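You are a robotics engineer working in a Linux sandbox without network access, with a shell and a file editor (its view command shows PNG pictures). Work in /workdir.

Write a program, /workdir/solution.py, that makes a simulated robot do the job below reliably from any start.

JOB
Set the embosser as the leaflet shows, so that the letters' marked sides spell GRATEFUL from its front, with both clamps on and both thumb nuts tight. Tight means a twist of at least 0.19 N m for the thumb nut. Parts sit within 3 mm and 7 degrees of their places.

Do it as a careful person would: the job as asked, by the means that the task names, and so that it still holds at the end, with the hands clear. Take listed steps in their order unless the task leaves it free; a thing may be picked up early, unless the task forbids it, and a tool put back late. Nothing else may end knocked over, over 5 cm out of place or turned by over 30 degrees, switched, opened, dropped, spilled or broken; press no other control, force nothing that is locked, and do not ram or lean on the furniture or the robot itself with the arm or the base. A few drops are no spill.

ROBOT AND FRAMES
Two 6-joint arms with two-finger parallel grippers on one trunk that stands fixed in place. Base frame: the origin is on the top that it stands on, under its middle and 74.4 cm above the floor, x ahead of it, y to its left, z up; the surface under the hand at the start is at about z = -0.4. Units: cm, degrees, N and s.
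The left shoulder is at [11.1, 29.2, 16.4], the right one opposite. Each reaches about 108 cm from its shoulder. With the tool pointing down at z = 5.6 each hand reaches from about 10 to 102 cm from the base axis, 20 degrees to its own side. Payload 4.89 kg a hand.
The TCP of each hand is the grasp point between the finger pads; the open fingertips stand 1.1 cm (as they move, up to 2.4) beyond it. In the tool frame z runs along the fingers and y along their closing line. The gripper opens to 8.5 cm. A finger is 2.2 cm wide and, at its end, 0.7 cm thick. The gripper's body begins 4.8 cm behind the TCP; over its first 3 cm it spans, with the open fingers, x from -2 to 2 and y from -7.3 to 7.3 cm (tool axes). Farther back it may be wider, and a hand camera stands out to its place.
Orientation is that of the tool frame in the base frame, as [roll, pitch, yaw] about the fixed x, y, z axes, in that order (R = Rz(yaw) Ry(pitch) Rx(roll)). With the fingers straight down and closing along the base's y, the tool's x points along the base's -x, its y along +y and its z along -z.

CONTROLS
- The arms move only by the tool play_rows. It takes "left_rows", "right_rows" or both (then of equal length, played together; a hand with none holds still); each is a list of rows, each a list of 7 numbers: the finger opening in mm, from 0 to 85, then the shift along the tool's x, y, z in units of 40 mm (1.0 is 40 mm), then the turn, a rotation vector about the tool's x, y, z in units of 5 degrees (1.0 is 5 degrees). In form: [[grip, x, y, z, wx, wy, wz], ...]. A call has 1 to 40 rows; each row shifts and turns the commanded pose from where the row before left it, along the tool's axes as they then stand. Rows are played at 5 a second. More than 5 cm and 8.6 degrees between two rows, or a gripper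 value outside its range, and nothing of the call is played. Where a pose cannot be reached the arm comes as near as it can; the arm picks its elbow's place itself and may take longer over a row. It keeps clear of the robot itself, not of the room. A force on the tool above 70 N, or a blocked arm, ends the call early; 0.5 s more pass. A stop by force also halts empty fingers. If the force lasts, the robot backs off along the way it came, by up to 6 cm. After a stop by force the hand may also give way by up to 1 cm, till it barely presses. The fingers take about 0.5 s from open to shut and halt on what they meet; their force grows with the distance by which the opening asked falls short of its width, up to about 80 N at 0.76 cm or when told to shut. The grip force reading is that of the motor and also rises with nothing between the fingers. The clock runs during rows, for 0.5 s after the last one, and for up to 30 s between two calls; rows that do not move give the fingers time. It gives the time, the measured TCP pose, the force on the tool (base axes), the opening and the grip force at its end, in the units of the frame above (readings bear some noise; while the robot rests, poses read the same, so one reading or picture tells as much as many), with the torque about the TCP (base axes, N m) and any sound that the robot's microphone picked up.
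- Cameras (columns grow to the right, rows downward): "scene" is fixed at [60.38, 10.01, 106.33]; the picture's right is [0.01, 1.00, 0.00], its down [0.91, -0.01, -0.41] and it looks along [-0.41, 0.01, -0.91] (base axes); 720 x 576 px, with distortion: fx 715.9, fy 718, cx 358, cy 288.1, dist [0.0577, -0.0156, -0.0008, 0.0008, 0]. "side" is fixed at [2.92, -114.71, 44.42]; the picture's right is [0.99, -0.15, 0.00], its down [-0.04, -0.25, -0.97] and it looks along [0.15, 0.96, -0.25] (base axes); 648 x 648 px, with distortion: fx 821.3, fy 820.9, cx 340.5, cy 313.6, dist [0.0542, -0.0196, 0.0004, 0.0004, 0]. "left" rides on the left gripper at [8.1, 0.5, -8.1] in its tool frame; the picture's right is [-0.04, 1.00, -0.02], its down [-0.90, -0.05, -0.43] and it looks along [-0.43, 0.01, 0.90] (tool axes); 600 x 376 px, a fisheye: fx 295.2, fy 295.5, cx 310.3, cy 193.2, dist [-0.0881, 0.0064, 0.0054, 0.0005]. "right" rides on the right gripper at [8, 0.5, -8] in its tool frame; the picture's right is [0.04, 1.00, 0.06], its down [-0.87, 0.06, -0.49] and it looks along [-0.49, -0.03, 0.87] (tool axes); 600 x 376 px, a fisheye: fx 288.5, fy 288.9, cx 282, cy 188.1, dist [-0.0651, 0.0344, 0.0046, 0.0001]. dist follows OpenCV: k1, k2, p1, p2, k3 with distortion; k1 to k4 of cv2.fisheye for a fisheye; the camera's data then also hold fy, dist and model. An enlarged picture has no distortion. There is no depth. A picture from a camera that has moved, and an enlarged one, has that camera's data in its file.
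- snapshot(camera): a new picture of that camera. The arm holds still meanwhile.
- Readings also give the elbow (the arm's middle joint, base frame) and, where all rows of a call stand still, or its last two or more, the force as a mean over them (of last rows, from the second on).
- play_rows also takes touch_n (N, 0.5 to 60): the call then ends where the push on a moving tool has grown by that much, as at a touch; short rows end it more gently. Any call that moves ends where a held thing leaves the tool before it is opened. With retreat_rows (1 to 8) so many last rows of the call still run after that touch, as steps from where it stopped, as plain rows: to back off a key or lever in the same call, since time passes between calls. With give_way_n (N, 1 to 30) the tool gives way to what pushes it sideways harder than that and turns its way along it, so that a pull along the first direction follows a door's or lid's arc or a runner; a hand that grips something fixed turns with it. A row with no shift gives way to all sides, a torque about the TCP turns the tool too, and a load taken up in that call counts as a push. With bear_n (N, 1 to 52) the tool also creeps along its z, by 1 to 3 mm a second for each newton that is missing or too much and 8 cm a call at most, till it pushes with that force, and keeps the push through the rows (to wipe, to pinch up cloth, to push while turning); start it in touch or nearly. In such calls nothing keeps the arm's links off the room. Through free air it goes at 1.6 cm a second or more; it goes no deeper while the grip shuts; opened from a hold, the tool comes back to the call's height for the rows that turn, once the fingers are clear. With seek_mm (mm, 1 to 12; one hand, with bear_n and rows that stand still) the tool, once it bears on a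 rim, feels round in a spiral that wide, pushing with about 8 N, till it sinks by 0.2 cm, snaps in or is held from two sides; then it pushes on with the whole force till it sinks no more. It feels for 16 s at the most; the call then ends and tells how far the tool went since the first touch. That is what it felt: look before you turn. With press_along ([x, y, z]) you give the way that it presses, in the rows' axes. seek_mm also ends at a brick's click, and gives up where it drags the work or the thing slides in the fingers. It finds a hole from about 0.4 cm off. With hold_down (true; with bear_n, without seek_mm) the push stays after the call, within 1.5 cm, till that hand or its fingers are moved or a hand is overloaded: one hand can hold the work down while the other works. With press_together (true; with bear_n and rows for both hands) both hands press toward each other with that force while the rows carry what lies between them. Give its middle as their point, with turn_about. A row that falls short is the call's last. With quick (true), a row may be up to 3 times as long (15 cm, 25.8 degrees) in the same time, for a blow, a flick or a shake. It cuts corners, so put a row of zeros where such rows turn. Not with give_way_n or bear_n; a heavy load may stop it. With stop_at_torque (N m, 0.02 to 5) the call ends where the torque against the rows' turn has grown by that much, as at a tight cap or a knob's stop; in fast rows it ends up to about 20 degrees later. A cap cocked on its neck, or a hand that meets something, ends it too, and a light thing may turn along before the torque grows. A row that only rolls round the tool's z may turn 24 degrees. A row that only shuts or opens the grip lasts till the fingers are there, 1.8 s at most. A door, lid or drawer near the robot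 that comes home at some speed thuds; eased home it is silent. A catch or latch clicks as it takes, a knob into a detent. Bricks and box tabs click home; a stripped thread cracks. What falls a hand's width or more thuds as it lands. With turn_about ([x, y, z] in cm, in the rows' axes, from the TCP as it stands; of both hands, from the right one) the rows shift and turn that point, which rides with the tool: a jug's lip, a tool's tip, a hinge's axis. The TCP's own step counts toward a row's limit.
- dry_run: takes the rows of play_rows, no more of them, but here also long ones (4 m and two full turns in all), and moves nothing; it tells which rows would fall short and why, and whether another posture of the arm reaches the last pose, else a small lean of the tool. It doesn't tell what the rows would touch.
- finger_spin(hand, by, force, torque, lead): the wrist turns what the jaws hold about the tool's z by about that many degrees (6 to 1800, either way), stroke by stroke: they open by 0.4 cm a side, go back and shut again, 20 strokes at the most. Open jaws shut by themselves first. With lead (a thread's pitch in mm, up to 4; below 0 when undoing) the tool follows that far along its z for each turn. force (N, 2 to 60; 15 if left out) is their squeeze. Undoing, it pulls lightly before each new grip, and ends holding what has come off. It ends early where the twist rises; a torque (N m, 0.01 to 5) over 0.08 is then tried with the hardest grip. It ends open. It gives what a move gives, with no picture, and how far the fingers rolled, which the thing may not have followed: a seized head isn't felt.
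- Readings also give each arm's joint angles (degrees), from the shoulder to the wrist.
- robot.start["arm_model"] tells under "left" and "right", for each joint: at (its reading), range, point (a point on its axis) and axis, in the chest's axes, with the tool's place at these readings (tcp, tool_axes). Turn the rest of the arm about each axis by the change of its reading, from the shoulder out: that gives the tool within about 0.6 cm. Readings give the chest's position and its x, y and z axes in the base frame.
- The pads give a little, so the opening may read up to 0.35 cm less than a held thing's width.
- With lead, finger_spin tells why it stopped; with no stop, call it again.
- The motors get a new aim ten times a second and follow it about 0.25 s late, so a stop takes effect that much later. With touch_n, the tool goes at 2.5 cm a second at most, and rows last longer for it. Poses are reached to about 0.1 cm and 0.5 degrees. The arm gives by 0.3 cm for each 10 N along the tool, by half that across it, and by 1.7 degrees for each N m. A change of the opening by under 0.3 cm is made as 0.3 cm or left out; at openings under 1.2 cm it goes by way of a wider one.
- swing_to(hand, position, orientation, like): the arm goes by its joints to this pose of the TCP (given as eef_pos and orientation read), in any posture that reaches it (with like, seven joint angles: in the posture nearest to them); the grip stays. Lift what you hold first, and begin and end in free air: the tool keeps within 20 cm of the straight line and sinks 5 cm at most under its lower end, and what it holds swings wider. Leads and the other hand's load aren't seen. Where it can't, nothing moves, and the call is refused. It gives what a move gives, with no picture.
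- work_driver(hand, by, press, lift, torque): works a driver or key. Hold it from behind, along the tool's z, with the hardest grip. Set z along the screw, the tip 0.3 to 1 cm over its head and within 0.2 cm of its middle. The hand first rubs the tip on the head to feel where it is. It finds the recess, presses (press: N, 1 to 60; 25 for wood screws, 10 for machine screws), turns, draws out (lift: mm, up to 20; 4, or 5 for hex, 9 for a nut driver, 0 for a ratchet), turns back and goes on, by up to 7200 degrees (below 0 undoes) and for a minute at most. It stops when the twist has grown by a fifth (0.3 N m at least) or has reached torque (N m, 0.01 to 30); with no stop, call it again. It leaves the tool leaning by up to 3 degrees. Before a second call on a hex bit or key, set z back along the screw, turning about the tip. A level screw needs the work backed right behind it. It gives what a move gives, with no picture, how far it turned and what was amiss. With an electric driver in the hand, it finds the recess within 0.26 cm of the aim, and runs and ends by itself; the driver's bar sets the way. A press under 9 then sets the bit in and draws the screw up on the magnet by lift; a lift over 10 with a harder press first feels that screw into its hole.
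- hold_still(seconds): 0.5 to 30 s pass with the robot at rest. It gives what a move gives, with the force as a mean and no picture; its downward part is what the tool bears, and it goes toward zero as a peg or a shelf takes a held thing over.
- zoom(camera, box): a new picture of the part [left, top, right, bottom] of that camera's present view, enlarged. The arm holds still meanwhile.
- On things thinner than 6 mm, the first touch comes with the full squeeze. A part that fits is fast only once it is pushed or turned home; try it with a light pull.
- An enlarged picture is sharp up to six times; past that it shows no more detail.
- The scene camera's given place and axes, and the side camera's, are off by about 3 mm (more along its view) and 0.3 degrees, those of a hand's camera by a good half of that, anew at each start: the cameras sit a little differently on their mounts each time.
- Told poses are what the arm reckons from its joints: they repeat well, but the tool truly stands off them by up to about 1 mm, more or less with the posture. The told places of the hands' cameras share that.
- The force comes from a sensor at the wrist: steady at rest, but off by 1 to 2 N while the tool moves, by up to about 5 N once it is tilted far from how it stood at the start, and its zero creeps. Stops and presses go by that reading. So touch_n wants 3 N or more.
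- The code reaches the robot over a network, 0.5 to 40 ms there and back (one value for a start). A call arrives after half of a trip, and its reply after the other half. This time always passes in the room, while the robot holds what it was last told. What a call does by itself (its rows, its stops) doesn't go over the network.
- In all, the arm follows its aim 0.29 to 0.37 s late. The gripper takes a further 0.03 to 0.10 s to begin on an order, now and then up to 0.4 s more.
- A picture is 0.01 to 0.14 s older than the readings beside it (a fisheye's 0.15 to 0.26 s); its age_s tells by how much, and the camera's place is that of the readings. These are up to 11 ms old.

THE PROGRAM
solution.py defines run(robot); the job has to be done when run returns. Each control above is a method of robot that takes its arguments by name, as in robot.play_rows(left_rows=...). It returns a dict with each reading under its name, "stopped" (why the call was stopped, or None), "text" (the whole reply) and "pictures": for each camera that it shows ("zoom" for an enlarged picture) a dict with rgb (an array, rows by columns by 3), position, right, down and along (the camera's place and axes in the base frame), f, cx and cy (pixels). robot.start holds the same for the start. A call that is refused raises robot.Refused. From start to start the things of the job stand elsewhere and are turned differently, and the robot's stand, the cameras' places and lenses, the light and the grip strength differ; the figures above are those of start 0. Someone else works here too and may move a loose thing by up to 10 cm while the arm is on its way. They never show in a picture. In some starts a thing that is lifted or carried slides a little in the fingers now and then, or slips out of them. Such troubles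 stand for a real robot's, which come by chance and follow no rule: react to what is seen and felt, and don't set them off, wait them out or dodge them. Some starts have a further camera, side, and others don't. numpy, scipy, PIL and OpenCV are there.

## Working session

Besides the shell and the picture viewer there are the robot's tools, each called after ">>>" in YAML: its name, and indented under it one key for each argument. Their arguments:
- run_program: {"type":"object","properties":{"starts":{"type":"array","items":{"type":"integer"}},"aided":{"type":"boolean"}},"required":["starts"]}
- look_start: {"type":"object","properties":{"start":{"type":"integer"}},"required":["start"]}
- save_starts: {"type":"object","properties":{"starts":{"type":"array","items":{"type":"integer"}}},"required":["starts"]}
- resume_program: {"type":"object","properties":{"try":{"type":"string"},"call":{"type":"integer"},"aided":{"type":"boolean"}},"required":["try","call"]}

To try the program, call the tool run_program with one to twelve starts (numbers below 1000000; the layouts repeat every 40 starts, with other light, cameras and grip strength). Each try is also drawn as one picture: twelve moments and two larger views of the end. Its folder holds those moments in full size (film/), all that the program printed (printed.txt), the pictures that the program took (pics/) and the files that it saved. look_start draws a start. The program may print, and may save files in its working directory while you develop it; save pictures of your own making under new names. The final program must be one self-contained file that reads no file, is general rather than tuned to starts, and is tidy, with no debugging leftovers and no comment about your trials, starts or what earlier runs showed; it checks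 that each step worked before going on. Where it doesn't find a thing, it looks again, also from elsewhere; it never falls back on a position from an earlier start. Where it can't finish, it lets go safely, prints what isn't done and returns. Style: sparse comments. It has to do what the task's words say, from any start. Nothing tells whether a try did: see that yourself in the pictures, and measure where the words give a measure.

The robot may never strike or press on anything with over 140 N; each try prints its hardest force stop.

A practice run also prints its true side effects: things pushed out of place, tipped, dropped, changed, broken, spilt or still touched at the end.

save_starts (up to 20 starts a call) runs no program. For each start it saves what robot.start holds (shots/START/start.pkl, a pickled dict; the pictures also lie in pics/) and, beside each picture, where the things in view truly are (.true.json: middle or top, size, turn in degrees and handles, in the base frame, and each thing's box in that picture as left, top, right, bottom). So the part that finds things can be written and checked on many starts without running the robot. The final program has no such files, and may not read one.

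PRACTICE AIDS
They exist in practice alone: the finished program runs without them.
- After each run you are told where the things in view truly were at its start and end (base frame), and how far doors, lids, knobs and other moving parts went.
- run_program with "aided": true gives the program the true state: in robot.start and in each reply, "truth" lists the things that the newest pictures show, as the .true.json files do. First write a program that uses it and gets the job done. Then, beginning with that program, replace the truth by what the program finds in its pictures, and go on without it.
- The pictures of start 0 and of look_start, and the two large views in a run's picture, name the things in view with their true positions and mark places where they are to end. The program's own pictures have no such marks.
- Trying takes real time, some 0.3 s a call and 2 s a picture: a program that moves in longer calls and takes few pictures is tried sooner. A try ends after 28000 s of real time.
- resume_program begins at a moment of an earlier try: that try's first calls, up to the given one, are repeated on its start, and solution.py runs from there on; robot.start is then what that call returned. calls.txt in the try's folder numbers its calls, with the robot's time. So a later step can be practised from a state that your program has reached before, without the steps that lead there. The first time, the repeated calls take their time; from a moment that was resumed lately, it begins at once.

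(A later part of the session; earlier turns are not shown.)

```bash
cd /workdir && cat src/45_finder.py src/48_hand.py src/60_grasp.py src/65_ground.py
```

```text
# ---------------------------------------------------------------- finding parts

@dataclass(eq=False)
class Part:
    kind: str
    shape: Shape
    pose: np.ndarray
    score: float = 0.0
    inspected: bool = False     # measured from several sides

    @property
    def middle(self):
        return apply(self.pose, self.shape.middle)

    @property
    def points(self):
        return apply(self.pose, self.shape.points)

    @property
    def rolls(self):
        return max(rests(self.kind), key=lambda rest: rest[0][2, :3] @ self.pose[2, :3])[1]

    def fitted(self, views, changes, spread, screens=(), axes=np.eye(3)):
        pose, share = best_fit(views, self.shape, self.pose, frame(axes, self.middle), changes, spread, screens)
        return replace(self, pose=pose, score=share)

    def slid_to(self, level, eye):
        """The part moved along the line of sight so that it stands at the level."""
        sight = apply(self.pose, [*self.shape.middle[:2], self.shape.high[2]]) - eye
        return replace(self, pose=shift(*sight * (level - self.points[:, 2].min()) / sight[2]) @ self.pose)

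    def overlaps(self, others):
        for other in others:
            local = apply(invert(other.pose), np.r_[self.points, [self.middle]])
            if np.all((local > other.shape.low + 0.45) & (local < other.shape.high - 0.45), 1).any() \
                    or np.linalg.norm(self.middle - other.middle) < 1.0:
                return True
        return False


class Finder:
    """Finds and measures loose parts in pictures."""

    CELL, PATCH = 0.11, 23
    YAWS = np.arange(0, 360, 7.5)

    def __init__(self, scale):
        self.scale = scale
        self.shapes = {kind: part_shape(kind, scale) for kind in [*WIDTHS, "clamp", "nut"]}
        self.ink = {}
        for letter in WIDTHS:
            ink = np.zeros((301, 301), np.float32)
            cv2.fillPoly(ink, [np.rint(100 * loop + 150).astype(np.int32) for loop in glyph_loops(letter)], 1.0)
            self.ink[letter] = cv2.GaussianBlur(ink, (0, 0), 5)
        reach = self.PATCH // 2 * self.CELL
        patch = level_grid([0, 0, 0], reach, reach, self.CELL)
        masks, stencils = [], []
        for letter, yaw in itertools.product(WIDTHS, self.YAWS):
            local = apply(turn(z=-yaw), patch)[..., :2]
            mask = np.all(np.abs(local) < self.face_half(letter), -1)
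            ink = sample(self.ink[letter], 100 * local + 150)
            masks.append(mask.ravel())
            stencils.append(unit(((ink - ink[mask].mean()) * mask).ravel()))
        self.masks, self.stencils = np.float32(masks).T, np.float32(stencils).T

    @staticmethod
    def face_half(letter):
        return WIDTHS[letter] / 2 - 0.13, HALF_DEPTH - 0.13

    def part(self, kind, pose):
        return Part(kind, self.shapes[kind], pose)

    def letter_guesses(self, view, floor, half):
        """Upright letters standing at the floor point's height, by their glyphs."""
        step, rim = self.CELL * self.scale, self.PATCH // 2
        grid = level_grid(floor + FACE_HEIGHT * self.scale * UP, half + rim * step, half + rim * step, step)
        pixels = view.project(grid)
        tone = sample(view.tone(max(1.0, 0.4 * step * view.pixels_per_cm(floor))), pixels)[..., :2].mean(2)
        contrast = cv2.blur(tone ** 2, (11, 11)) - cv2.blur(tone, (11, 11)) ** 2
        lively = (contrast > 0.1 ** 2) & ndimage.minimum_filter(view.inside(pixels), 17)
        lively, grid = lively[rim:-rim, rim:-rim], grid[rim:-rim, rim:-rim]
        patches = np.lib.stride_tricks.sliding_window_view(np.exp(tone - 5), (self.PATCH, self.PATCH))[lively]
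        patches = patches.reshape(-1, self.PATCH ** 2)
        spread = patches ** 2 @ self.masks - (patches @ self.masks) ** 2 / self.masks.sum(0)
        matches = patches @ self.stencils / np.sqrt(spread + 0.1)
        best, rows = np.zeros(lively.shape), np.cumsum(lively).reshape(lively.shape) - 1
        best[lively] = matches.max(1)
        guesses = []
        for i, j in peaks(best, 0.8 / step, 24):
            if best[i, j] > 0.55:
                for letter, scores in zip(WIDTHS, matches[rows[i, j]].reshape(len(WIDTHS), -1)):
                    if scores.max() > best[i, j] - 0.1:
                        pose = shift(*grid[i, j, :2], floor[2]) @ turn(z=self.YAWS[scores.argmax()])
                        guesses.append(self.part(letter, pose))
        return guesses

    def outline_guesses(self, view, kind, floor, half, count):
        yaws = [0] if kind == "nut" else np.arange(0, 360, 4)
        poses = [shift(*floor) @ turn(z=yaw) @ shift(x=-self.shapes[kind].middle[0]) for yaw in yaws]
        return [self.part(kind, pose) for _, pose in search([view], self.shapes[kind], poses, half, 0.12, count=count)]

    def likeness(self, view, part, screens=()):
        """How well the part's top shows its glyph or its hole, up to 1; None if the top is out of sight."""
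        letter = part.kind in WIDTHS
        height = {"clamp": TONGUE_HEIGHT, "nut": NUT_HEIGHT}.get(part.kind, LETTER_HEIGHT)
        face = level_grid([0, 0, height], *(self.face_half(part.kind) if letter else (0.75, 0.75)), 0.04)
        places = apply(part.pose, self.scale * face)
        colours, shown = view.colours(places)
        sight = unit(apply(invert(part.pose), view.eye) / self.scale - face)
        shown &= ~screened(places, view.eye, screens) & (sight[..., 2] > 0.4)
        if shown.mean() < 0.6:
            return None
        if not letter:
            odd = np.linalg.norm(colours - np.median(colours[shown], 0), axis=2)
            return correlation(odd[shown], np.hypot(face[..., 0], face[..., 1])[shown] < 0.34)
        # The glyph's flanks may look as bright as its top or as dark as its ground.
        layers = [sample(self.ink[part.kind], 100 * (face + sight * rise / np.maximum(sight[..., 2:], 0.4)) + 150)
                  for rise in np.linspace(0, FACE_HEIGHT - LETTER_HEIGHT, 3)]
        return max(correlation(colours[shown][:, :2].sum(1), np.maximum(layers[-1], flank * np.max(layers, 0))[shown])
                   for flank in (0, 0.5, 1))

    @staticmethod
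    def right_colour(view, part):
        """Whether the part is dark grey or brass, as it should be, against what lies round it."""
        middle = view.project(part.middle)
        spokes = view.project(part.points) - middle
        inner, outer = sample(view.tone(1.5), middle + [0.8 * spokes, 1.6 * np.abs(spokes).max() * unit(spokes)])
        yellow = np.percentile(inner @ YELLOW, 70) - np.percentile(outer @ YELLOW, 40)
        part.tint = yellow, np.median(inner) - np.percentile(outer, 70)  #DEV
        if part.kind == "clamp":
            return abs(yellow) < 0.2 and np.median(inner) < np.percentile(outer, 70) - 0.1
        return yellow > 0.3

    def standing(self, view, floor, half):
        """The upright parts in a square round the floor point."""
        guesses = self.letter_guesses(view, floor, half)
        for kind in ("clamp", "nut"):
            guesses += self.outline_guesses(view, kind, floor, half, 8)
        rated = []
        self.rated = []  #DEV
        for guess in guesses:
            part = guess.fitted([view], nudges(), [0.2, 0.2, 0, 0, 0, 5])
            likeness, letter = self.likeness(view, part) or 0.0, part.kind in WIDTHS
            self.rated.append((likeness, part))  #DEV
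            needed = 0.82 if letter or not self.right_colour(view, part) else 0.7
            if likeness > needed and part.score > (0.55 if part.kind in WORD and likeness < 0.93 else 0.4):
                rated.append((likeness + 0.2 * part.score + letter, part))
        parts = []
        for _, part in sorted(rated, key=lambda entry: -entry[0]):
            if not repeats(part, parts):
                parts.append(part)
        return parts

    def right_way_round(self, views, part, screens):
        """Of a letter's four poses with the same outline, the one with its face and its label on patterned sides."""
        patch = level_grid([0, 0, 0], 0.45, 0.5, 0.05)
        centre = shift(z=self.scale * (LETTER_HEIGHT - 0.04) / 2)
        marks = shift(z=self.scale * LETTER_HEIGHT), shift(0, -self.scale * HALF_DEPTH, self.scale * LABEL_Z) @ turn(x=90)

        def pattern(mark):
            places = apply(mark, patch)
            spreads = [sample(view.tone(1.0), view.project(places)).std((0, 1)).mean() for view in views
                       if unit(view.eye - mark[:3, 3]) @ mark[:3, 2] > 0.3 and screened(places, view.eye, screens).mean() < 0.2]
            return min(np.mean(spreads or 0.04), 0.2)

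        poses = [part.pose @ centre @ turn(*axis) @ invert(centre) for axis in 180 * np.eye(4, 3)]
        patterns = [sum(pattern(pose @ mark) for mark in marks) for pose in poses]
        return replace(part, pose=poses[np.argmax(patterns)], score=part.score * (0.85 + 1.5 * np.ptp(patterns)))

    def lying(self, views, kind, floor, half, rises, known):
        """The likeliest poses of a part that may lie any way up round the floor point, the best first."""
        shape = self.shapes[kind]
        guesses = []
        for rest, _ in rests(kind):
            poses = [resting(shape, rest, floor, yaw) for yaw in range(0, 360, 6 if kind == "clamp" else 10)]
            found = [(score, self.part(kind, pose)) for score, pose in search(views, shape, poses, half, 0.12, rises, 30)]
            guesses += [(score, part) for score, part in found if not part.overlaps(known)
                        and np.mean([self.right_colour(view, part) for view in views]) > 0.5][:2]
        screens = [(other.shape, other.pose) for other in known if level_gap(other.middle, floor) < half + 4]
        tilts = [turn()] + [turn(*14 * toward(angle)) for angle in range(0, 360, 90)]
        parts = [part.fitted(views, tilts, [0.3, 0.3, 0.3, 8, 8, 8], screens)
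                 for _, part in sorted(guesses, key=lambda guess: -guess[0])[:6]]
        for part in parts:      # the views disagree a little, so each scores the part on its own
            part.score = np.mean([fit_edges([view], shape, part.pose, view.pose, [0.05, 0.05, 0, 0, 0, 0],
                                            (0.12, 0.08, 0.05), screens)[1] for view in views])
        parts = [self.right_way_round(views, part, screens) if kind in WIDTHS else part for part in parts]
        note('lying', kind, *[(round(g, 2)) for g, _ in sorted(guesses, key=lambda guess: -guess[0])[:6]], '|', *[f'{p.score:.2f}/{p.rolls}@{p.middle[0]:.1f},{p.middle[1]:.1f}' for p in parts])  #DEV
        return sorted(parts, key=lambda part: -part.score)


def correlation(a, b):
    return float(unit(a - a.mean()) @ unit(b - b.mean()))


def repeats(part, others):
    """Whether the part takes the room of another, or is a letter that is there already."""
    return part.overlaps(others) or part.kind in WIDTHS and any(other.kind == part.kind for other in others)


# ---------------------------------------------------------------- the gripper, in the tool's frame

BODY_BOXES = [((-2, -7, -8), (2, 7, -3.8)), ((-4, -4.5, -18), (4, 4.5, -8.6)), ((6.3, -1.3, -11.6), (9.7, 1.8, -8.6))]


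def tip_reach(opening):
    """How far the fingertips stand beyond the TCP."""
    return np.interp(opening, [0, 1.9, 3, 4, 6, 8.5], [2.36, 2.42, 2.35, 2.25, 1.87, 1.1])


@functools.cache
def hand_boxes(opening):
    """Pads, their backings, knuckles, body and camera."""
    half, tip = opening / 2, tip_reach(opening)
    finger = np.array([((-1.1, half, tip - 3.75), (1.1, half + 0.7, tip)),
                       ((-0.75, half + 0.6, tip - 4.5), (0.75, half + 1.35, tip - 0.6)),
                       ((-1.4, half + 0.2, -3.8), (1.4, half + 3.2, tip - 3.8))])
    return np.array([np.sort(box * [1, side, 1], 0) for box in finger for side in (1, -1)] + BODY_BOXES)


def pad_shape(opening):
    """The lines of the wide open pads that show clearly in the hand's camera."""
    half, lines = opening / 2 + 0.01, []
    for side in (-1, 1):
        strip = [(0.125, -2.58), (0.665, -2.58), (0.665, 0.835), (0.125, 0.835)]
        lines += outline([(1.1, side * (half + y), z) for y, z in strip])
        lines += [[(x, side * half, 1.145) for x in (-0.8, 0.8)], [(-1.065, side * half, z) for z in (-2.4, 0.7)]]
    return Shape(1.0, lines=lines)


def finger_shape(opening):
    return Shape(1.0, hand_boxes(opening)[:4] + [[-0.08, -0.03, -0.08], [0.08, 0.03, 0.08]])


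def clearance(tool, opening, points):
    """The least distance between the hand and the points."""
    local = apply(invert(tool), points).T[:, None]
    low, high = hand_boxes(opening).transpose(1, 2, 0)[..., None]
    return np.maximum(low - local, local - high).max(0).min(initial=9.0)


def lowest(tool, opening):
    """The height of the hand's lowest corner."""
    return tool[2, 3] + (hand_boxes(opening) * tool[2, :3]).min(1).sum(1).min()


# ---------------------------------------------------------------- grasps

@dataclass(eq=False)
class Grasp:
    hold: np.ndarray    # the tool's pose in the part's frame
    width: float
    opening: float
    cost: float


def handles(kind, scale):
    """Where a part can be gripped: frames with y along the closing line, and the half sizes of a box there."""
    if kind == "nut":
        found = [([0, 0, NUT_HEIGHT / 2], yaw, [0.7, NUT_RADIUS, 0.5]) for yaw in range(0, 180, 15)]
    elif kind == "clamp":
        found = [([(BLOCK_START + BLOCK_END) / 2, 0, 1.1], 0, [0.72, HALF_DEPTH, 1.1]),
                 ([1.4, 0, 0.5], 0, [1.1, HALF_DEPTH, 0.5]), ([1.4, 0, 0.5], 90, [HALF_DEPTH, 2.6, 0.5])]
    else:
        half, middle = WIDTHS[kind] / 2, LETTER_HEIGHT / 2
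        found = [([0, 0, middle], 0, [half, HALF_DEPTH, middle]), ([0, 0, middle], 90, [HALF_DEPTH, half, middle])]
    return [(shift(*scale * np.array(at)) @ turn(z=yaw), scale * np.array(half)) for at, yaw, half in found]


def pad_places(handle, half, axes, ground):
    """Tool poses with these axes in which the pads cover enough of the handle, each with a cost, the firmest first."""
    face = level_grid([0, 0, 0], half[0] - 0.06, half[2] - 0.06, 0.1)[..., [0, 2, 1]].reshape(-1, 3)
    face = face @ handle[:3, :3].T @ axes
    level = unit(np.cross(UP, axes[:, 1]))
    upward = np.cross(axes[:, 1], level)
    found = []
    for offset, height in itertools.product(np.arange(-1.5, 1.51, 0.15), (0.3, 0.5, 0.8, 1.15, 1.5, 1.8)):
        rise = ground + height + 1.1 * abs(axes[2, 0]) + (half[1] + 1) * abs(axes[2, 1]) - handle[2, 3]
        tips = offset * level + rise / upward[2] * upward
        local = face - tips @ axes
        area = 0.01 * np.sum((np.abs(local[:, 0]) < 1.1) & (local[:, 2] < 0))
        if area > 0.3:
            origin = handle[:3, 3] + tips - tip_reach(2 * half[1]) * axes[:, 2]
            found.append((0.2 * abs(offset) - np.log(area), frame(axes, origin)))
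    return sorted(found, key=lambda entry: entry[0])


def grasps(part, places, obstacles, lean, suits):
    """For each handle, either way round, the best grasp that keeps the hand off the obstacles and that suits."""
    for (place, half), sign in itertools.product(places, (1, -1)):
        handle, width = part.pose @ place, 2 * half[1]
        across = sign * handle[:3, 1]
        if abs(across[2]) > 0.65:
            continue
        level = unit(np.cross(UP, across))
        axes = np.stack([level, across, np.cross(level, across)], 1) @ turn(y=lean)[:3, :3]
        found = []
        for cost, tool in pad_places(handle, half, axes, part.points[:, 2].min()):
            hold = invert(part.pose) @ tool
            if len(found) < 4 and suits(hold, width):
                for spare in (0.9, 0.6, 0.4):
                    room = clearance(tool, width + spare, obstacles)
                    if room > 0.1:
                        found.append(Grasp(hold, width, width + spare,
                                           cost + 0.3 / spare + 0.08 / min(room, 1.0) + 4 * abs(across[2])))
                        break
        if found:
            yield min(found, key=lambda grasp: grasp.cost)


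# ---------------------------------------------------------------- the table top

class Ground:
    """A map of the table round the rail: the trays, the bare spots, and how tall other things may be."""

    STEP = 0.3
    ROW, JAR, LEAFLET = 4.5, 11.0, 27.0     # heights allowed for the work, for small things and for wide ones

    def __init__(self, view, rail, scale):
        self.level = rail[2, 3] - RAIL_HEIGHT * scale
        self.grid = level_grid([*rail[:2, 3], self.level + TRAY_FLOOR], 45, 70, self.STEP)
        pixels = view.project(self.grid)
        tone, shown = sample(view.tone(1.0), pixels), view.inside(pixels)
        beyond_rail = (np.abs(apply(invert(rail), self.grid)[..., :2]) - scale * (RAIL_HALF + [2.2, 0])).max(2)
        tone = tone - np.percentile(tone[(beyond_rail > 1) & (beyond_rail < 5)], 70, 0)
        slope = np.hypot(*np.gradient(cv2.GaussianBlur(tone, (0, 0), 0.7), axis=(0, 1))).max(2)
        busy = (slope - cv2.blur(slope, (9, 9)) > 0.012) | (tone.min(2) < -0.6) | (np.ptp(tone, 2) > 0.15) | ~shown
        self.bare = self.STEP * ndimage.distance_transform_edt(~busy & (beyond_rail > 0))

        labels = ndimage.label(shown & (tone.max(2) < -0.55))[0]
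        yellow = tone @ YELLOW
        self.in_tray, trays = np.zeros(shown.shape, bool), []
        for label in np.flatnonzero(np.bincount(labels.ravel())[1:] > 40 / self.STEP ** 2) + 1:
            patch = ndimage.binary_fill_holes(labels == label)
            specks = self.grid[ndimage.binary_erosion(patch) & (yellow > np.median(yellow[patch]) + 0.2)]
            if len(specks) > 15:
                patch &= np.linalg.norm(self.grid - np.median(specks, 0), axis=2) < 18
                trays.append((len(specks), self.grid[patch].mean(0)))
                self.in_tray |= patch
        self.trays = [place for _, place in sorted(trays, key=lambda tray: -tray[0])]

        low = self.in_tray | (beyond_rail < 0)
        tall = busy & (self.STEP * ndimage.distance_transform_edt(~low) > 2.2)
        grown = self.STEP * ndimage.distance_transform_edt(~tall) < 3.5
        depth = self.STEP * ndimage.distance_transform_edt(grown) - 3.0
        self.tops = self.level + np.where(depth > 0, np.clip(6 + 1.7 * depth, self.JAR, self.LEAFLET), self.ROW * low)

    def cells(self, points):
        index = np.rint((points - self.grid[0, 0])[..., :2] / self.STEP).astype(int)
        return tuple(np.clip(index, 0, np.subtract(self.bare.shape, 1)).T)

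    def headroom(self, points):
        return (points[:, 2] - self.tops[self.cells(points)]).min()

    def spots(self, start, end):
        """Bare places in front of the robot, near the way from one point to another, the handiest first."""
        usable = (self.bare > 3.5) & (self.grid[..., 0] > 14)
        places = self.grid[usable] - TRAY_FLOOR * UP
        costs = sum(np.linalg.norm(places - point, axis=1) for point in (start, end)) - 6 * self.bare[usable].clip(0, 7)
        spots = []
        while len(places) and len(spots) < 14:
            spots.append(places[costs.argmin()])
            apart = np.linalg.norm(places - spots[-1], axis=1) > 8
            places, costs = places[apart], costs[apart]
        return spots
```

>>> run_program:
  starts: [60,61,62,63,64,65,66,68,69,71,73,75]

```text
start 60: the program ran to its end; ended at 1425 s after 941 calls; force stops 0; side effects: none; picture: runs/037_start60/film.png
truly, at the start (base frame, cm): letter g stamp middle [36.2, 18.4, 1.7], turned -77.0 degrees; letter r stamp middle [33.2, 21.3, 1.7], turned -120.0 degrees; letter a stamp middle [33.5, 13.1, 1.7], turned -121.0 degrees; letter t stamp middle [25.7, -37.1, 1.7], turned 102.0 degrees; letter e stamp middle [32.6, 28.5, 1.7], turned 91.0 degrees; letter f stamp middle [41.0, 21.3, 1.7], turned -25.0 degrees; letter u stamp middle [30.5, 24.9, 1.7], turned 119.0 degrees; letter l stamp middle [26.8, 21.0, 1.7], turned 143.0 degrees; end clamp middle [30.8, -34.7, 1.5], turned 115.0 degrees; end clamp middle [33.3, -31.5, 1.5], turned 120.0 degrees; thumb nut middle [24.6, -32.4, 1.0], turned -89.0 degrees; thumb nut middle [29.1, -39.5, 1.0], turned -150.0 degrees; leaflet middle [57.1, -7.2, 14.0], turned -90.0 degrees; bead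 jar middle [52.8, 33.4, 4.9], turned -98.0 degrees; letter p stamp middle [37.2, 24.5, 1.7], turned -48.0 degrees; clamp tray middle [30.1, -34.1, 0.4], turned -60.0 degrees
truly, at the end (base frame, cm): letter g stamp middle [29.3, -1.0, 3.0], turned -90.0 degrees; letter r stamp middle [29.3, -2.9, 3.0], turned -90.0 degrees; letter a stamp middle [29.3, -4.8, 3.0], turned -90.0 degrees; letter t stamp middle [29.2, -6.7, 3.0], turned -90.0 degrees; letter e stamp middle [29.2, -8.4, 3.0], turned -90.0 degrees; letter f stamp middle [29.2, -9.9, 3.0], turned -90.0 degrees; letter u stamp middle [29.2, -11.5, 3.0], turned -90.0 degrees; letter l stamp middle [29.1, -13.2, 3.0], turned -90.0 degrees; end clamp middle [29.2, -16.8, 2.8], turned 90.0 degrees; end clamp middle [29.3, 2.8, 2.8], turned -90.0 degrees; thumb nut middle [29.3, 4.2, 3.2], turned -81.0 degrees; thumb nut middle [29.2, -18.3, 3.2], turned 142.0 degrees
                                                                                                                                                                                                                                                                                                                                                                                                                                                                                                                                                                                                                                                                                                                                                                                                                                                                                                                                                                                                                                                                                                                                                                                                                                                                                                                                                                                                                                                                                                             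                                                                                                                                                                                                                                                                                                                                                                                                                                                                                                                                                                                                                                                                                                                                                                                                                                                                                                                                                                                                                                                          MISSING [] troubles 1 cpu 73

start 61: the program ran to its end; ended at 1146 s after 699 calls; force stops 0; side effects: none; picture: runs/037_start61/film.png
truly, at the start (base frame, cm): letter g stamp middle [30.1, 25.3, 1.1], turned -78.0 degrees; letter r stamp middle [29.4, 30.3, 1.1], turned -19.0 degrees; letter a stamp middle [23.8, 25.7, 1.1], turned 99.0 degrees; letter t stamp middle [22.6, -22.6, 1.1], turned -60.0 degrees; letter e stamp middle [33.8, 36.9, 1.1], turned -23.0 degrees; letter f stamp middle [33.1, 26.3, 1.1], turned -59.0 degrees; letter u stamp middle [28.1, 36.5, 1.1], turned -92.0 degrees; letter l stamp middle [22.1, 35.1, 1.1], turned 65.0 degrees; end clamp middle [28.0, -25.0, 0.9], turned -140.0 degrees; end clamp middle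 [33.2, -25.6, 0.9], turned -100.0 degrees; thumb nut middle [24.0, -17.4, 0.4], turned -72.0 degrees; thumb nut middle [21.4, -28.7, 0.4], turned 149.0 degrees; bead jar middle [46.8, 42.5, 4.4], turned 96.0 degrees; leaflet middle [57.5, -8.1, 11.7], turned -104.0 degrees; bead jar middle [45.1, 21.2, 4.4], turned -11.0 degrees; letter p stamp middle [33.4, 30.6, 1.2], turned -87.0 degrees
truly, at the end (base frame, cm): letter g stamp middle [34.4, 5.7, 2.1], turned -93.0 degrees; letter r stamp middle [34.3, 4.0, 2.1], turned -94.0 degrees; letter a stamp middle [34.2, 2.3, 2.1], turned -94.0 degrees; letter t stamp middle [34.0, 0.7, 2.1], turned -94.0 degrees; letter e stamp middle [34.0, -0.7, 2.1], turned -94.0 degrees; letter f stamp middle [33.9, -2.1, 2.1], turned -94.0 degrees; letter u stamp middle [33.8, -3.5, 2.1], turned -93.0 degrees; letter l stamp middle [33.7, -4.9, 2.1], turned -94.0 degrees; end clamp middle [34.6, 8.9, 1.9], turned -94.0 degrees; end clamp middle [33.5, -8.0, 1.9], turned 86.0 degrees; thumb nut middle [34.7, 10.2, 2.3], turned -99.0 degrees; thumb nut middle [33.4, -9.4, 2.3], turned 54.0 degrees
                                                                                                                                                                                                                                                                                                                                                                                                                                                                                                                                                                                                                                                                                                                                                                                                                                                                                                                                                                                                                                                                                                                                                                                                                                                                                         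                                                                                                                                                                                                                                                                                                                                                                                                                                                                                                                                                                                                                                                                                                                                                                                                                                                                                                                                                                                                                                                                                                                                                                                                                                                                              MISSING [] troubles 0 cpu 44

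start 62: the program ran to its end; ended at 1355 s after 836 calls; force stops 0; side effects: none; picture: runs/037_start62/film.png
truly, at the start (base frame, cm): letter g stamp middle [20.5, 13.8, 1.8], turned -34.0 degrees; letter r stamp middle [18.0, 18.8, 1.8], turned 62.0 degrees; letter a stamp middle [15.9, 11.5, 1.8], turned 58.0 degrees; letter t stamp middle [24.7, -37.4, 1.8], turned -61.0 degrees; letter e stamp middle [19.3, 26.0, 1.8], turned -142.0 degrees; letter f stamp middle [24.5, 15.3, 1.8], turned -42.0 degrees; letter u stamp middle [16.7, 23.9, 1.8], turned -145.0 degrees; letter l stamp middle [10.6, 23.6, 1.8], turned -92.0 degrees; end clamp middle [31.2, -36.9, 1.6], turned -149.0 degrees; end clamp middle [36.1, -35.4, 1.6], turned 121.0 degrees; thumb nut middle [25.3, -30.2, 1.1], turned 129.0 degrees; thumb nut middle [25.8, -40.5, 1.1], turned 44.0 degrees; leaflet middle [57.2, -15.8, 13.8], turned -84.0 degrees; bead jar middle [38.7, 19.7, 5.1], turned 21.0 degrees
truly, at the end (base frame, cm): letter g stamp middle [30.6, -2.4, 3.0], turned -88.0 degrees; letter r stamp middle [30.7, -4.2, 3.0], turned -88.0 degrees; letter a stamp middle [30.7, -6.1, 3.0], turned -88.0 degrees; letter t stamp middle [30.8, -7.9, 3.0], turned -88.0 degrees; letter e stamp middle [30.8, -9.4, 3.0], turned -88.0 degrees; letter f stamp middle [30.8, -10.9, 3.0], turned -89.0 degrees; letter u stamp middle [30.9, -12.6, 3.0], turned -89.0 degrees; letter l stamp middle [30.9, -14.2, 3.0], turned -89.0 degrees; end clamp middle [31.0, -17.6, 2.8], turned 91.0 degrees; end clamp middle [30.5, 1.3, 2.8], turned -88.0 degrees; thumb nut middle [30.5, 2.6, 3.2], turned 94.0 degrees; thumb nut middle [31.0, -19.0, 3.2], turned -36.0 degrees
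                                                                                                                                                                                                                                                                                                                                                                                                                                                                                                                                                                                                                                                                                                                                                                                                                                                                                                                                                                                                                                                                                                                                                                                                                                                                                                                                                                                                                                                                                                                                                                                                                                                                                                                                                                                                                                                                                                                                                                                                                                                                                                                                                                                                                                                                                                                                                                                                                                                                                                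                                                                       MISSING [] troubles 0 cpu 45

start 63: the program ran to its end; ended at 1185 s after 719 calls; force stops 0; side effects: none; picture: runs/037_start63/film.png
truly, at the start (base frame, cm): letter g stamp middle [15.8, 20.1, 1.5], turned 28.0 degrees; letter r stamp middle [19.0, 25.4, 1.5], turned 2.0 degrees; letter a stamp middle [11.7, 22.4, 1.5], turned 109.0 degrees; letter t stamp middle [34.0, -26.5, 1.5], turned -121.0 degrees; letter e stamp middle [27.0, 25.9, 1.5], turned 102.0 degrees; letter f stamp middle [20.1, 18.5, 1.5], turned -27.0 degrees; letter u stamp middle [21.3, 28.3, 1.5], turned -143.0 degrees; letter l stamp middle [17.3, 31.8, 1.5], turned 15.0 degrees; end clamp middle [39.1, -26.9, 1.3], turned 103.0 degrees; end clamp middle [43.5, -29.2, 1.3], turned -67.0 degrees; thumb nut middle [34.0, -22.2, 0.8], turned 45.0 degrees; thumb nut middle [32.7, -32.5, 0.8], turned 85.0 degrees; leaflet middle [57.7, -0.4, 13.3], turned -80.0 degrees; bead jar middle [73.5, -36.3, 4.8], turned 59.0 degrees; pen pot middle [56.2, 39.3, 4.6], turned -29.0 degrees; clamp tray middle [38.7, -27.9, 0.3], turned -98.0 degrees
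truly, at the end (base frame, cm): letter g stamp middle [32.4, 5.7, 2.7], turned -80.0 degrees; letter r stamp middle [32.7, 3.9, 2.7], turned -80.0 degrees; letter a stamp middle [33.1, 2.1, 2.7], turned -80.0 degrees; letter t stamp middle [33.3, 0.3, 2.7], turned -80.0 degrees; letter e stamp middle [33.6, -1.2, 2.7], turned -80.0 degrees; letter f stamp middle [33.8, -2.7, 2.7], turned -80.0 degrees; letter u stamp middle [34.1, -4.3, 2.7], turned -80.0 degrees; letter l stamp middle [34.5, -5.8, 2.7], turned -80.0 degrees; end clamp middle [31.7, 9.3, 2.5], turned -80.0 degrees; end clamp middle [35.0, -9.3, 2.5], turned 100.0 degrees; thumb nut middle [31.5, 10.6, 2.9], turned -70.0 degrees; thumb nut middle [35.3, -10.7, 3.0], turned -45.0 degrees
                                                                                                                                                                                                                                                                                                                                                                                                                                                                                                                                                                                                                                                                                                                                                                                                                                                                                                                                                                                                                                                                                                                                                                                                                                                                                                                                                                                                                                                                                                                                                                                                                                                                                                 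                                                                                                                                                                                                                                                                                                                                                                                                                                                                                                                                                                                                                                                                                                                                                                                                                                                                      MISSING [] troubles 0 cpu 49

start 64: the program ran to its end; ended at 1111 s after 683 calls; force stops 0; side effects: none; picture: runs/037_start64/film.png
truly, at the start (base frame, cm): letter g stamp middle [32.3, 22.7, 1.4], turned -28.0 degrees; letter r stamp middle [32.9, 28.3, 1.4], turned 119.0 degrees; letter a stamp middle [28.5, 23.3, 1.4], turned -132.0 degrees; letter t stamp middle [15.8, -26.4, 1.4], turned -66.0 degrees; letter e stamp middle [38.6, 34.2, 1.4], turned 68.0 degrees; letter f stamp middle [37.8, 24.8, 1.4], turned 138.0 degrees; letter u stamp middle [32.7, 33.6, 1.4], turned 173.0 degrees; letter l stamp middle [29.6, 35.4, 1.4], turned 40.0 degrees; end clamp middle [20.8, -26.0, 1.2], turned 66.0 degrees; end clamp middle [25.4, -27.6, 1.2], turned 179.0 degrees; thumb nut middle [16.1, -21.4, 0.7], turned -73.0 degrees; thumb nut middle [15.3, -30.8, 0.7], turned -120.0 degrees; leaflet middle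 [60.2, 8.3, 13.9], turned -93.0 degrees; letter p stamp middle [37.9, 28.6, 1.4], turned -94.0 degrees; type tray middle [33.3, 29.0, 0.2], turned -94.0 degrees; letter k stamp middle [28.6, 29.3, 1.4], turned -94.0 degrees
truly, at the end (base frame, cm): letter g stamp middle [33.9, 5.9, 2.5], turned -92.0 degrees; letter r stamp middle [33.9, 4.2, 2.5], turned -92.0 degrees; letter a stamp middle [33.9, 2.4, 2.5], turned -92.0 degrees; letter t stamp middle [33.8, 0.7, 2.5], turned -92.0 degrees; letter e stamp middle [33.8, -0.8, 2.5], turned -92.0 degrees; letter f stamp middle [33.7, -2.1, 2.5], turned -92.0 degrees; letter u stamp middle [33.7, -3.7, 2.5], turned -92.0 degrees; letter l stamp middle [33.6, -5.2, 2.5], turned -92.0 degrees; end clamp middle [34.1, 9.3, 2.3], turned -92.0 degrees; end clamp middle [33.5, -8.5, 2.3], turned 88.0 degrees; thumb nut middle [34.1, 10.6, 2.7], turned 165.0 degrees; thumb nut middle [33.4, -9.9, 2.7], turned -93.0 degrees
                                                                                                                                                                                                                                                                                                                                                                                                                                                                                                                                                                                                                                                                                                                                                                                                                                                                                                                                                                                                                                                                                                                                                                                                                                                                                                                                                                                                                                                                  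                                                                                                                                                                                                                                                                                                                                                                                                                                                                                                                                                                                                                                                                                                                                                                                                                                                                                                                                                                                                                                                                                                     MISSING [] troubles 0 cpu 43

start 65: the program ran to its end; ended at 1208 s after 768 calls; force stops 0; side effects: none; picture: runs/037_start65/film.png
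truly, at the start (base frame, cm): letter g stamp middle [28.4, 23.7, 0.9], turned 123.0 degrees; letter r stamp middle [25.6, 27.5, 0.9], turned -116.0 degrees; letter a stamp middle [23.8, 21.6, 0.9], turned 172.0 degrees; letter t stamp middle [24.3, -34.1, 0.9], turned -169.0 degrees; letter e stamp middle [26.0, 37.5, 0.9], turned -164.0 degrees; letter f stamp middle [32.5, 28.2, 0.9], turned -171.0 degrees; letter u stamp middle [22.6, 31.9, 0.9], turned 121.0 degrees; letter l stamp middle [17.6, 31.0, 0.9], turned -67.0 degrees; end clamp middle [28.5, -31.4, 0.7], turned -58.0 degrees; end clamp middle [33.5, -30.1, 0.7], turned -131.0 degrees; thumb nut middle [20.0, -29.8, 0.3], turned -146.0 degrees; thumb nut middle [26.1, -38.0, 0.3], turned -89.0 degrees; leaflet middle [55.4, 1.1, 11.5], turned -91.0 degrees; clamp tray middle [28.2, -31.8, -0.2], turned -63.0 degrees; bead jar middle [57.2, 35.1, 4.3], turned -34.0 degrees; bead jar middle [35.9, -50.2, 4.3], turned -143.0 degrees
truly, at the end (base frame, cm): letter g stamp middle [29.9, -0.4, 1.9], turned -96.0 degrees; letter r stamp middle [29.7, -2.0, 1.9], turned -96.0 degrees; letter a stamp middle [29.6, -3.7, 1.9], turned -96.0 degrees; letter t stamp middle [29.4, -5.3, 1.9], turned -96.0 degrees; letter e stamp middle [29.3, -6.7, 1.9], turned -96.0 degrees; letter f stamp middle [29.2, -8.1, 1.9], turned -96.0 degrees; letter u stamp middle [29.0, -9.5, 1.9], turned -96.0 degrees; letter l stamp middle [28.9, -10.9, 1.9], turned -96.0 degrees; end clamp middle [28.5, -13.9, 1.7], turned 84.0 degrees; end clamp middle [30.2, 2.9, 1.7], turned -96.0 degrees; thumb nut middle [30.3, 4.1, 2.1], turned -18.0 degrees; thumb nut middle [28.4, -15.3, 2.1], turned 69.0 degrees
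                                                                                                                                                                                                                                                                                                                                                                                                                                                                                                                                                                                                                                                                                                                                                                                                                                                                                                                                                                                                                                                                                                                                                                                                                                                                                                                                                                                                                                                                                                                                                                                                                                                                                                                                                                                                                                                                                                                                                                                                                                                                                                                                                                                                                                                                                                                                                                                                                                                                                                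                                                                       MISSING [] troubles 1 cpu 50

start 66: the program ran to its end; ended at 1192 s after 743 calls; force stops 0; side effects: none; picture: runs/037_start66/film.png
truly, at the start (base frame, cm): letter g stamp middle [32.8, 25.0, 1.4], turned 46.0 degrees; letter r stamp middle [31.9, 33.0, 1.4], turned -102.0 degrees; letter a stamp middle [26.8, 26.0, 1.4], turned -63.0 degrees; letter t stamp middle [20.5, -25.6, 1.3], turned 93.0 degrees; letter e stamp middle [36.1, 39.7, 1.4], turned 153.0 degrees; letter f stamp middle [36.5, 26.2, 1.4], turned 48.0 degrees; letter u stamp middle [31.2, 38.3, 1.4], turned -100.0 degrees; letter l stamp middle [24.5, 36.5, 1.4], turned 100.0 degrees; end clamp middle [27.1, -25.7, 1.1], turned -73.0 degrees; end clamp middle [31.6, -27.1, 1.1], turned 127.0 degrees; thumb nut middle [22.2, -19.2, 0.7], turned 139.0 degrees; thumb nut middle [21.1, -30.0, 0.7], turned -170.0 degrees; leaflet middle [58.8, -2.8, 12.6], turned -75.0 degrees; letter p stamp middle [36.3, 32.8, 1.3], turned -80.0 degrees; type tray middle [31.2, 31.9, 0.2], turned -80.0 degrees; letter k stamp middle [26.1, 31.0, 1.3], turned -80.0 degrees
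truly, at the end (base frame, cm): letter g stamp middle [31.0, 7.4, 2.5], turned -78.0 degrees; letter r stamp middle [31.4, 5.7, 2.5], turned -78.0 degrees; letter a stamp middle [31.7, 3.9, 2.5], turned -78.0 degrees; letter t stamp middle [32.1, 2.2, 2.5], turned -78.0 degrees; letter e stamp middle [32.5, 0.8, 2.5], turned -78.0 degrees; letter f stamp middle [32.8, -0.6, 2.5], turned -78.0 degrees; letter u stamp middle [33.1, -2.1, 2.5], turned -78.0 degrees; letter l stamp middle [33.4, -3.5, 2.5], turned -78.0 degrees; end clamp middle [30.3, 10.8, 2.3], turned -78.0 degrees; end clamp middle [34.1, -6.8, 2.3], turned 102.0 degrees; thumb nut middle [30.0, 12.1, 2.7], turned 180.0 degrees; thumb nut middle [34.4, -8.1, 2.7], turned -114.0 degrees
                                                                                                                                                                                                                                                                                                                                                                                                                                                                                                                                                                                                                                                                                                                                                                                                                                                                                                                                                                                                                                                                                                                                                                                                                                                                                                                                                                                                                                                                                                                                                                                                                                                                                                 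                                                                                                                                                                                                                                                                                                                                                                                                                                                                                                                                                                                                                                                                                                                                                                                                                                                                      MISSING [] troubles 1 cpu 48

start 68: the program ran to its end; ended at 1445 s after 896 calls; force stops 0; side effects: none; picture: runs/037_start68/film.png
truly, at the start (base frame, cm): letter g stamp middle [36.6, 28.1, 1.4], turned -122.0 degrees; letter r stamp middle [37.6, 33.4, 1.4], turned -136.0 degrees; letter a stamp middle [33.1, 27.3, 1.4], turned -102.0 degrees; letter t stamp middle [17.4, -19.0, 1.4], turned -2.0 degrees; letter e stamp middle [42.3, 37.0, 1.4], turned 2.0 degrees; letter f stamp middle [41.7, 27.6, 1.4], turned -88.0 degrees; letter u stamp middle [37.7, 37.5, 1.4], turned -140.0 degrees; letter l stamp middle [31.4, 38.4, 1.4], turned 98.0 degrees; end clamp middle [21.0, -22.4, 1.2], turned 38.0 degrees; end clamp middle [25.3, -23.7, 1.2], turned 25.0 degrees; thumb nut middle [20.4, -14.9, 0.7], turned -74.0 degrees; thumb nut middle [13.6, -22.2, 0.7], turned -76.0 degrees; leaflet middle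 [61.1, 4.8, 13.9], turned -86.0 degrees; pen pot middle [55.7, 38.7, 4.5], turned -49.0 degrees; letter p stamp middle [41.7, 32.3, 1.4], turned -95.0 degrees; type tray middle [36.9, 32.7, 0.2], turned -95.0 degrees
truly, at the end (base frame, cm): letter g stamp middle [33.6, 7.6, 2.5], turned -86.0 degrees; letter r stamp middle [33.7, 5.9, 2.5], turned -86.0 degrees; letter a stamp middle [33.8, 4.1, 2.5], turned -86.0 degrees; letter t stamp middle [33.9, 2.4, 2.5], turned -86.0 degrees; letter e stamp middle [34.1, 0.8, 2.5], turned -86.0 degrees; letter f stamp middle [34.2, -0.6, 2.5], turned -86.0 degrees; letter u stamp middle [34.3, -2.2, 2.5], turned -86.0 degrees; letter l stamp middle [34.4, -3.8, 2.5], turned -86.0 degrees; end clamp middle [34.6, -7.1, 2.3], turned 94.0 degrees; end clamp middle [33.3, 11.1, 2.3], turned -86.0 degrees; thumb nut middle [33.2, 12.4, 2.8], turned -104.0 degrees; thumb nut middle [34.7, -8.4, 2.8], turned -19.0 degrees
                                                                                                                                                                                                                                                                                                                                                                                                                                                                                                                                                                                                                                                                                                                                                                                                                                                                                                                                                                                                                                                                                                                                                                                                                                                                                                                                                                                                                                                                        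                                                                                                                                                                                                                                                                                                                                                                                                                                                                                                                                                                                                                                                                                                                                                                                                                                                                                                                                                                                                                                                                                               MISSING [] troubles 0 cpu 46

start 69: the program ran to its end; ended at 1573 s after 981 calls; force stops 0; side effects: none; picture: runs/037_start69/film.png
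truly, at the start (base frame, cm): letter g stamp middle [32.2, 28.9, 1.1], turned -87.0 degrees; letter r stamp middle [34.8, 31.9, 1.1], turned -111.0 degrees; letter a stamp middle [28.1, 30.4, 1.1], turned -41.0 degrees; letter t stamp middle [18.0, -22.3, 1.1], turned 144.0 degrees; letter e stamp middle [41.5, 37.4, 1.1], turned 175.0 degrees; letter f stamp middle [38.0, 26.0, 1.1], turned 173.0 degrees; letter u stamp middle [36.4, 37.4, 1.1], turned -174.0 degrees; letter l stamp middle [31.3, 40.7, 1.1], turned -159.0 degrees; end clamp middle [22.4, -23.0, 0.9], turned 98.0 degrees; end clamp middle [28.5, -21.3, 0.9], turned 82.0 degrees; thumb nut middle [18.2, -17.8, 0.5], turned -44.0 degrees; thumb nut middle [18.6, -27.9, 0.5], turned -117.0 degrees; leaflet middle [55.1, -0.3, 12.9], turned -97.0 degrees; pen pot middle [43.8, -36.4, 4.3], turned -133.0 degrees; clamp tray middle [22.7, -22.5, 0.0], turned -87.0 degrees; letter p stamp middle [38.8, 31.9, 1.2], turned -105.0 degrees
truly, at the end (base frame, cm): letter g stamp middle [28.1, 8.5, 2.2], turned -97.0 degrees; letter r stamp middle [27.9, 6.9, 2.2], turned -97.0 degrees; letter a stamp middle [27.7, 5.1, 2.2], turned -97.0 degrees; letter t stamp middle [27.5, 3.5, 2.2], turned -97.0 degrees; letter e stamp middle [27.3, 2.1, 2.2], turned -97.0 degrees; letter f stamp middle [27.2, 0.7, 2.2], turned -97.0 degrees; letter u stamp middle [27.0, -0.8, 2.2], turned -98.0 degrees; letter l stamp middle [26.8, -2.3, 2.2], turned -97.0 degrees; end clamp middle [26.3, -5.5, 2.0], turned 83.0 degrees; end clamp middle [28.6, 11.8, 2.0], turned -97.0 degrees; thumb nut middle [28.7, 13.1, 2.4], turned 115.0 degrees; thumb nut middle [26.2, -6.7, 2.4], turned 146.0 degrees
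                                                                                                                                                                                                                                                                                                                                                                                                                                                                                                                                                                                                                                                                                                                                                                                                                                                                                                                                                                                                                                                                                                                                                                                                                                                                                                                                                                                                                                                                                                                                                                                                                                                                                                                                                                                                                                                                                                                                                                                                                                                                                                                                                                                                                                                                                                                                                                                                                                                                                                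                                                                       MISSING [] troubles 1 cpu 55

start 71: the program ran to its end; ended at 1362 s after 867 calls; force stops 0; side effects: none; picture: runs/037_start71/film.png
truly, at the start (base frame, cm): letter g stamp middle [24.7, 23.5, 1.1], turned -32.0 degrees; letter r stamp middle [26.1, 30.2, 1.1], turned -33.0 degrees; letter a stamp middle [18.0, 26.4, 1.1], turned 128.0 degrees; letter t stamp middle [29.5, -32.8, 1.2], turned -127.0 degrees; letter e stamp middle [31.9, 31.7, 1.1], turned -180.0 degrees; letter f stamp middle [27.7, 21.8, 1.1], turned 71.0 degrees; letter u stamp middle [28.4, 33.7, 1.1], turned -102.0 degrees; letter l stamp middle [24.5, 36.8, 1.1], turned 6.0 degrees; end clamp middle [33.7, -33.6, 1.0], turned -89.0 degrees; end clamp middle [37.6, -30.6, 1.0], turned 83.0 degrees; thumb nut middle [28.3, -27.4, 0.5], turned -158.0 degrees; thumb nut middle [31.2, -38.5, 0.5], turned -67.0 degrees; leaflet middle [57.0, 2.6, 13.4], turned -93.0 degrees; bead jar middle [50.6, -38.3, 4.5], turned 125.0 degrees; letter p stamp middle [30.6, 27.2, 1.2], turned -114.0 degrees; clamp tray middle [34.2, -32.2, 0.0], turned -77.0 degrees
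truly, at the end (base frame, cm): letter g stamp middle [31.6, 0.2, 2.3], turned -90.0 degrees; letter r stamp middle [31.6, -1.5, 2.3], turned -90.0 degrees; letter a stamp middle [31.6, -3.3, 2.3], turned -90.0 degrees; letter t stamp middle [31.6, -5.0, 2.3], turned -90.0 degrees; letter e stamp middle [31.6, -6.6, 2.3], turned -90.0 degrees; letter f stamp middle [31.5, -8.0, 2.3], turned -90.0 degrees; letter u stamp middle [31.6, -9.5, 2.3], turned -90.0 degrees; letter l stamp middle [31.5, -11.0, 2.3], turned -90.0 degrees; end clamp middle [31.5, -14.4, 2.1], turned 89.0 degrees; end clamp middle [31.6, 3.7, 2.1], turned -90.0 degrees; thumb nut middle [31.5, -15.8, 2.5], turned 17.0 degrees; thumb nut middle [31.6, 5.1, 2.5], turned 135.0 degrees
                                                                                                                                                                                                                                                                                                                                                                                                                                                                                                                                                                                                                                                                                                                                                                                                                                                                                                                                                                                                                                                                                                                                                                                                                                                                                                                                                                                                                                                                                                                                                                                                                                                                                               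                                                                                                                                                                                                                                                                                                                                                                                                                                                                                                                                                                                                                                                                                                                                                                                                                                                                        MISSING [] troubles 2 cpu 54

start 73: the program ran to its end; ended at 1391 s after 870 calls; force stops 0; side effects: none; picture: runs/037_start73/film.png
truly, at the start (base frame, cm): letter g stamp middle [28.5, 27.7, 1.6], turned 115.0 degrees; letter r stamp middle [29.1, 31.0, 1.6], turned -174.0 degrees; letter a stamp middle [25.0, 24.9, 1.6], turned -137.0 degrees; letter t stamp middle [19.6, -26.3, 1.6], turned -21.0 degrees; letter e stamp middle [30.9, 38.9, 1.6], turned 137.0 degrees; letter f stamp middle [34.1, 28.3, 1.6], turned -135.0 degrees; letter u stamp middle [27.5, 36.6, 1.6], turned -35.0 degrees; letter l stamp middle [23.8, 36.3, 1.6], turned -81.0 degrees; end clamp middle [25.3, -28.4, 1.4], turned 86.0 degrees; end clamp middle [30.8, -27.7, 1.4], turned -51.0 degrees; thumb nut middle [22.0, -22.8, 1.0], turned -39.0 degrees; thumb nut middle [19.2, -30.6, 1.0], turned -79.0 degrees; leaflet middle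 [57.7, 12.8, 13.7], turned -87.0 degrees; letter p stamp middle [32.7, 32.8, 1.8], turned -80.0 degrees; clamp tray middle [25.5, -27.7, 0.5], turned -102.0 degrees
truly, at the end (base frame, cm): letter g stamp middle [33.5, 5.3, 2.7], turned -91.0 degrees; letter r stamp middle [33.5, 3.6, 2.7], turned -91.0 degrees; letter a stamp middle [33.5, 1.9, 2.7], turned -91.0 degrees; letter t stamp middle [33.5, 0.3, 2.7], turned -90.0 degrees; letter e stamp middle [33.5, -1.2, 2.7], turned -90.0 degrees; letter f stamp middle [33.5, -2.5, 2.7], turned -91.0 degrees; letter u stamp middle [33.5, -4.0, 2.7], turned -90.0 degrees; letter l stamp middle [33.5, -5.6, 2.7], turned -90.0 degrees; end clamp middle [33.6, 8.7, 2.5], turned -91.0 degrees; end clamp middle [33.4, -8.7, 2.5], turned 90.0 degrees; thumb nut middle [33.5, 10.0, 2.9], turned -5.0 degrees; thumb nut middle [33.4, -10.1, 2.9], turned 154.0 degrees
                                                                                                                                                                                                                                                                                                                                                                                                                                                                                                                                                                                                                                                                                                                                                                                                                                                                                                                                                                                                                                                                                                                                                                                                                                                                                                                                                                                                                                                                                                                             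                                                                                                                                                                                                                                                                                                                                                                                                                                                                                                                                                                                                                                                                                                                                                                                                                                                                                                                                                                                                                                          MISSING [] troubles 1 cpu 71

start 75: the program ran to its end; ended at 1225 s after 854 calls; force stops 0; side effects: none; picture: runs/037_start75/film.png
truly, at the start (base frame, cm): letter g stamp middle [25.5, 24.3, 1.6], turned 105.0 degrees; letter r stamp middle [24.7, 27.8, 1.6], turned 160.0 degrees; letter a stamp middle [19.2, 22.8, 1.6], turned 59.0 degrees; letter t stamp middle [15.8, -31.5, 1.5], turned -102.0 degrees; letter e stamp middle [29.1, 35.2, 1.6], turned -141.0 degrees; letter f stamp middle [30.3, 23.4, 1.6], turned -72.0 degrees; letter u stamp middle [24.8, 35.1, 1.6], turned -134.0 degrees; letter l stamp middle [17.4, 33.3, 1.6], turned 45.0 degrees; end clamp middle [21.1, -30.3, 1.3], turned -126.0 degrees; end clamp middle [25.7,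 -27.5, 1.3], turned 104.0 degrees; thumb nut middle [14.2, -25.6, 0.8], turned 98.0 degrees; thumb nut middle [18.1, -36.1, 0.8], turned -93.0 degrees; leaflet middle [52.5, 5.0, 12.8], turned -99.0 degrees; letter p stamp middle [28.9, 29.6, 1.5], turned -84.0 degrees; clamp tray middle [21.1, -29.4, 0.3], turned -81.0 degrees; type tray middle [24.0, 29.0, 0.3], turned -84.0 degrees
truly, at the end (base frame, cm): letter g stamp middle [31.8, 2.6, 2.8], turned -87.0 degrees; letter r stamp middle [31.9, 0.8, 2.8], turned -87.0 degrees; letter a stamp middle [32.0, -1.1, 2.8], turned -87.0 degrees; letter t stamp middle [32.1, -3.0, 2.8], turned -87.0 degrees; letter e stamp middle [32.2, -4.5, 2.8], turned -87.0 degrees; letter f stamp middle [32.3, -6.1, 2.8], turned -87.0 degrees; letter u stamp middle [32.3, -7.7, 2.8], turned -87.0 degrees; letter l stamp middle [32.5, -9.3, 2.8], turned -87.0 degrees; end clamp middle [32.6, -12.7, 2.6], turned 94.0 degrees; end clamp middle [31.6, 6.3, 2.6], turned -87.0 degrees; thumb nut middle [31.5, 7.7, 3.0], turned 113.0 degrees; thumb nut middle [32.7, -14.3, 3.0], turned -36.0 degrees
                                                                                                                                                                                                                                                                                                                                                                                                                                                                                                                                                                                                                                                                                                                                                                                                                                                                                                                                                                                                                                                                                                                                                                                                                                                                                           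                                                                                                                                                                                                                                                                                                                                                                                                                                                                                                                                                                                                                                                                                                                                                                                                                                                                                                                                                                                                                                                                                                                                                                                                                                                                            MISSING [] troubles 0 cpu 55
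```

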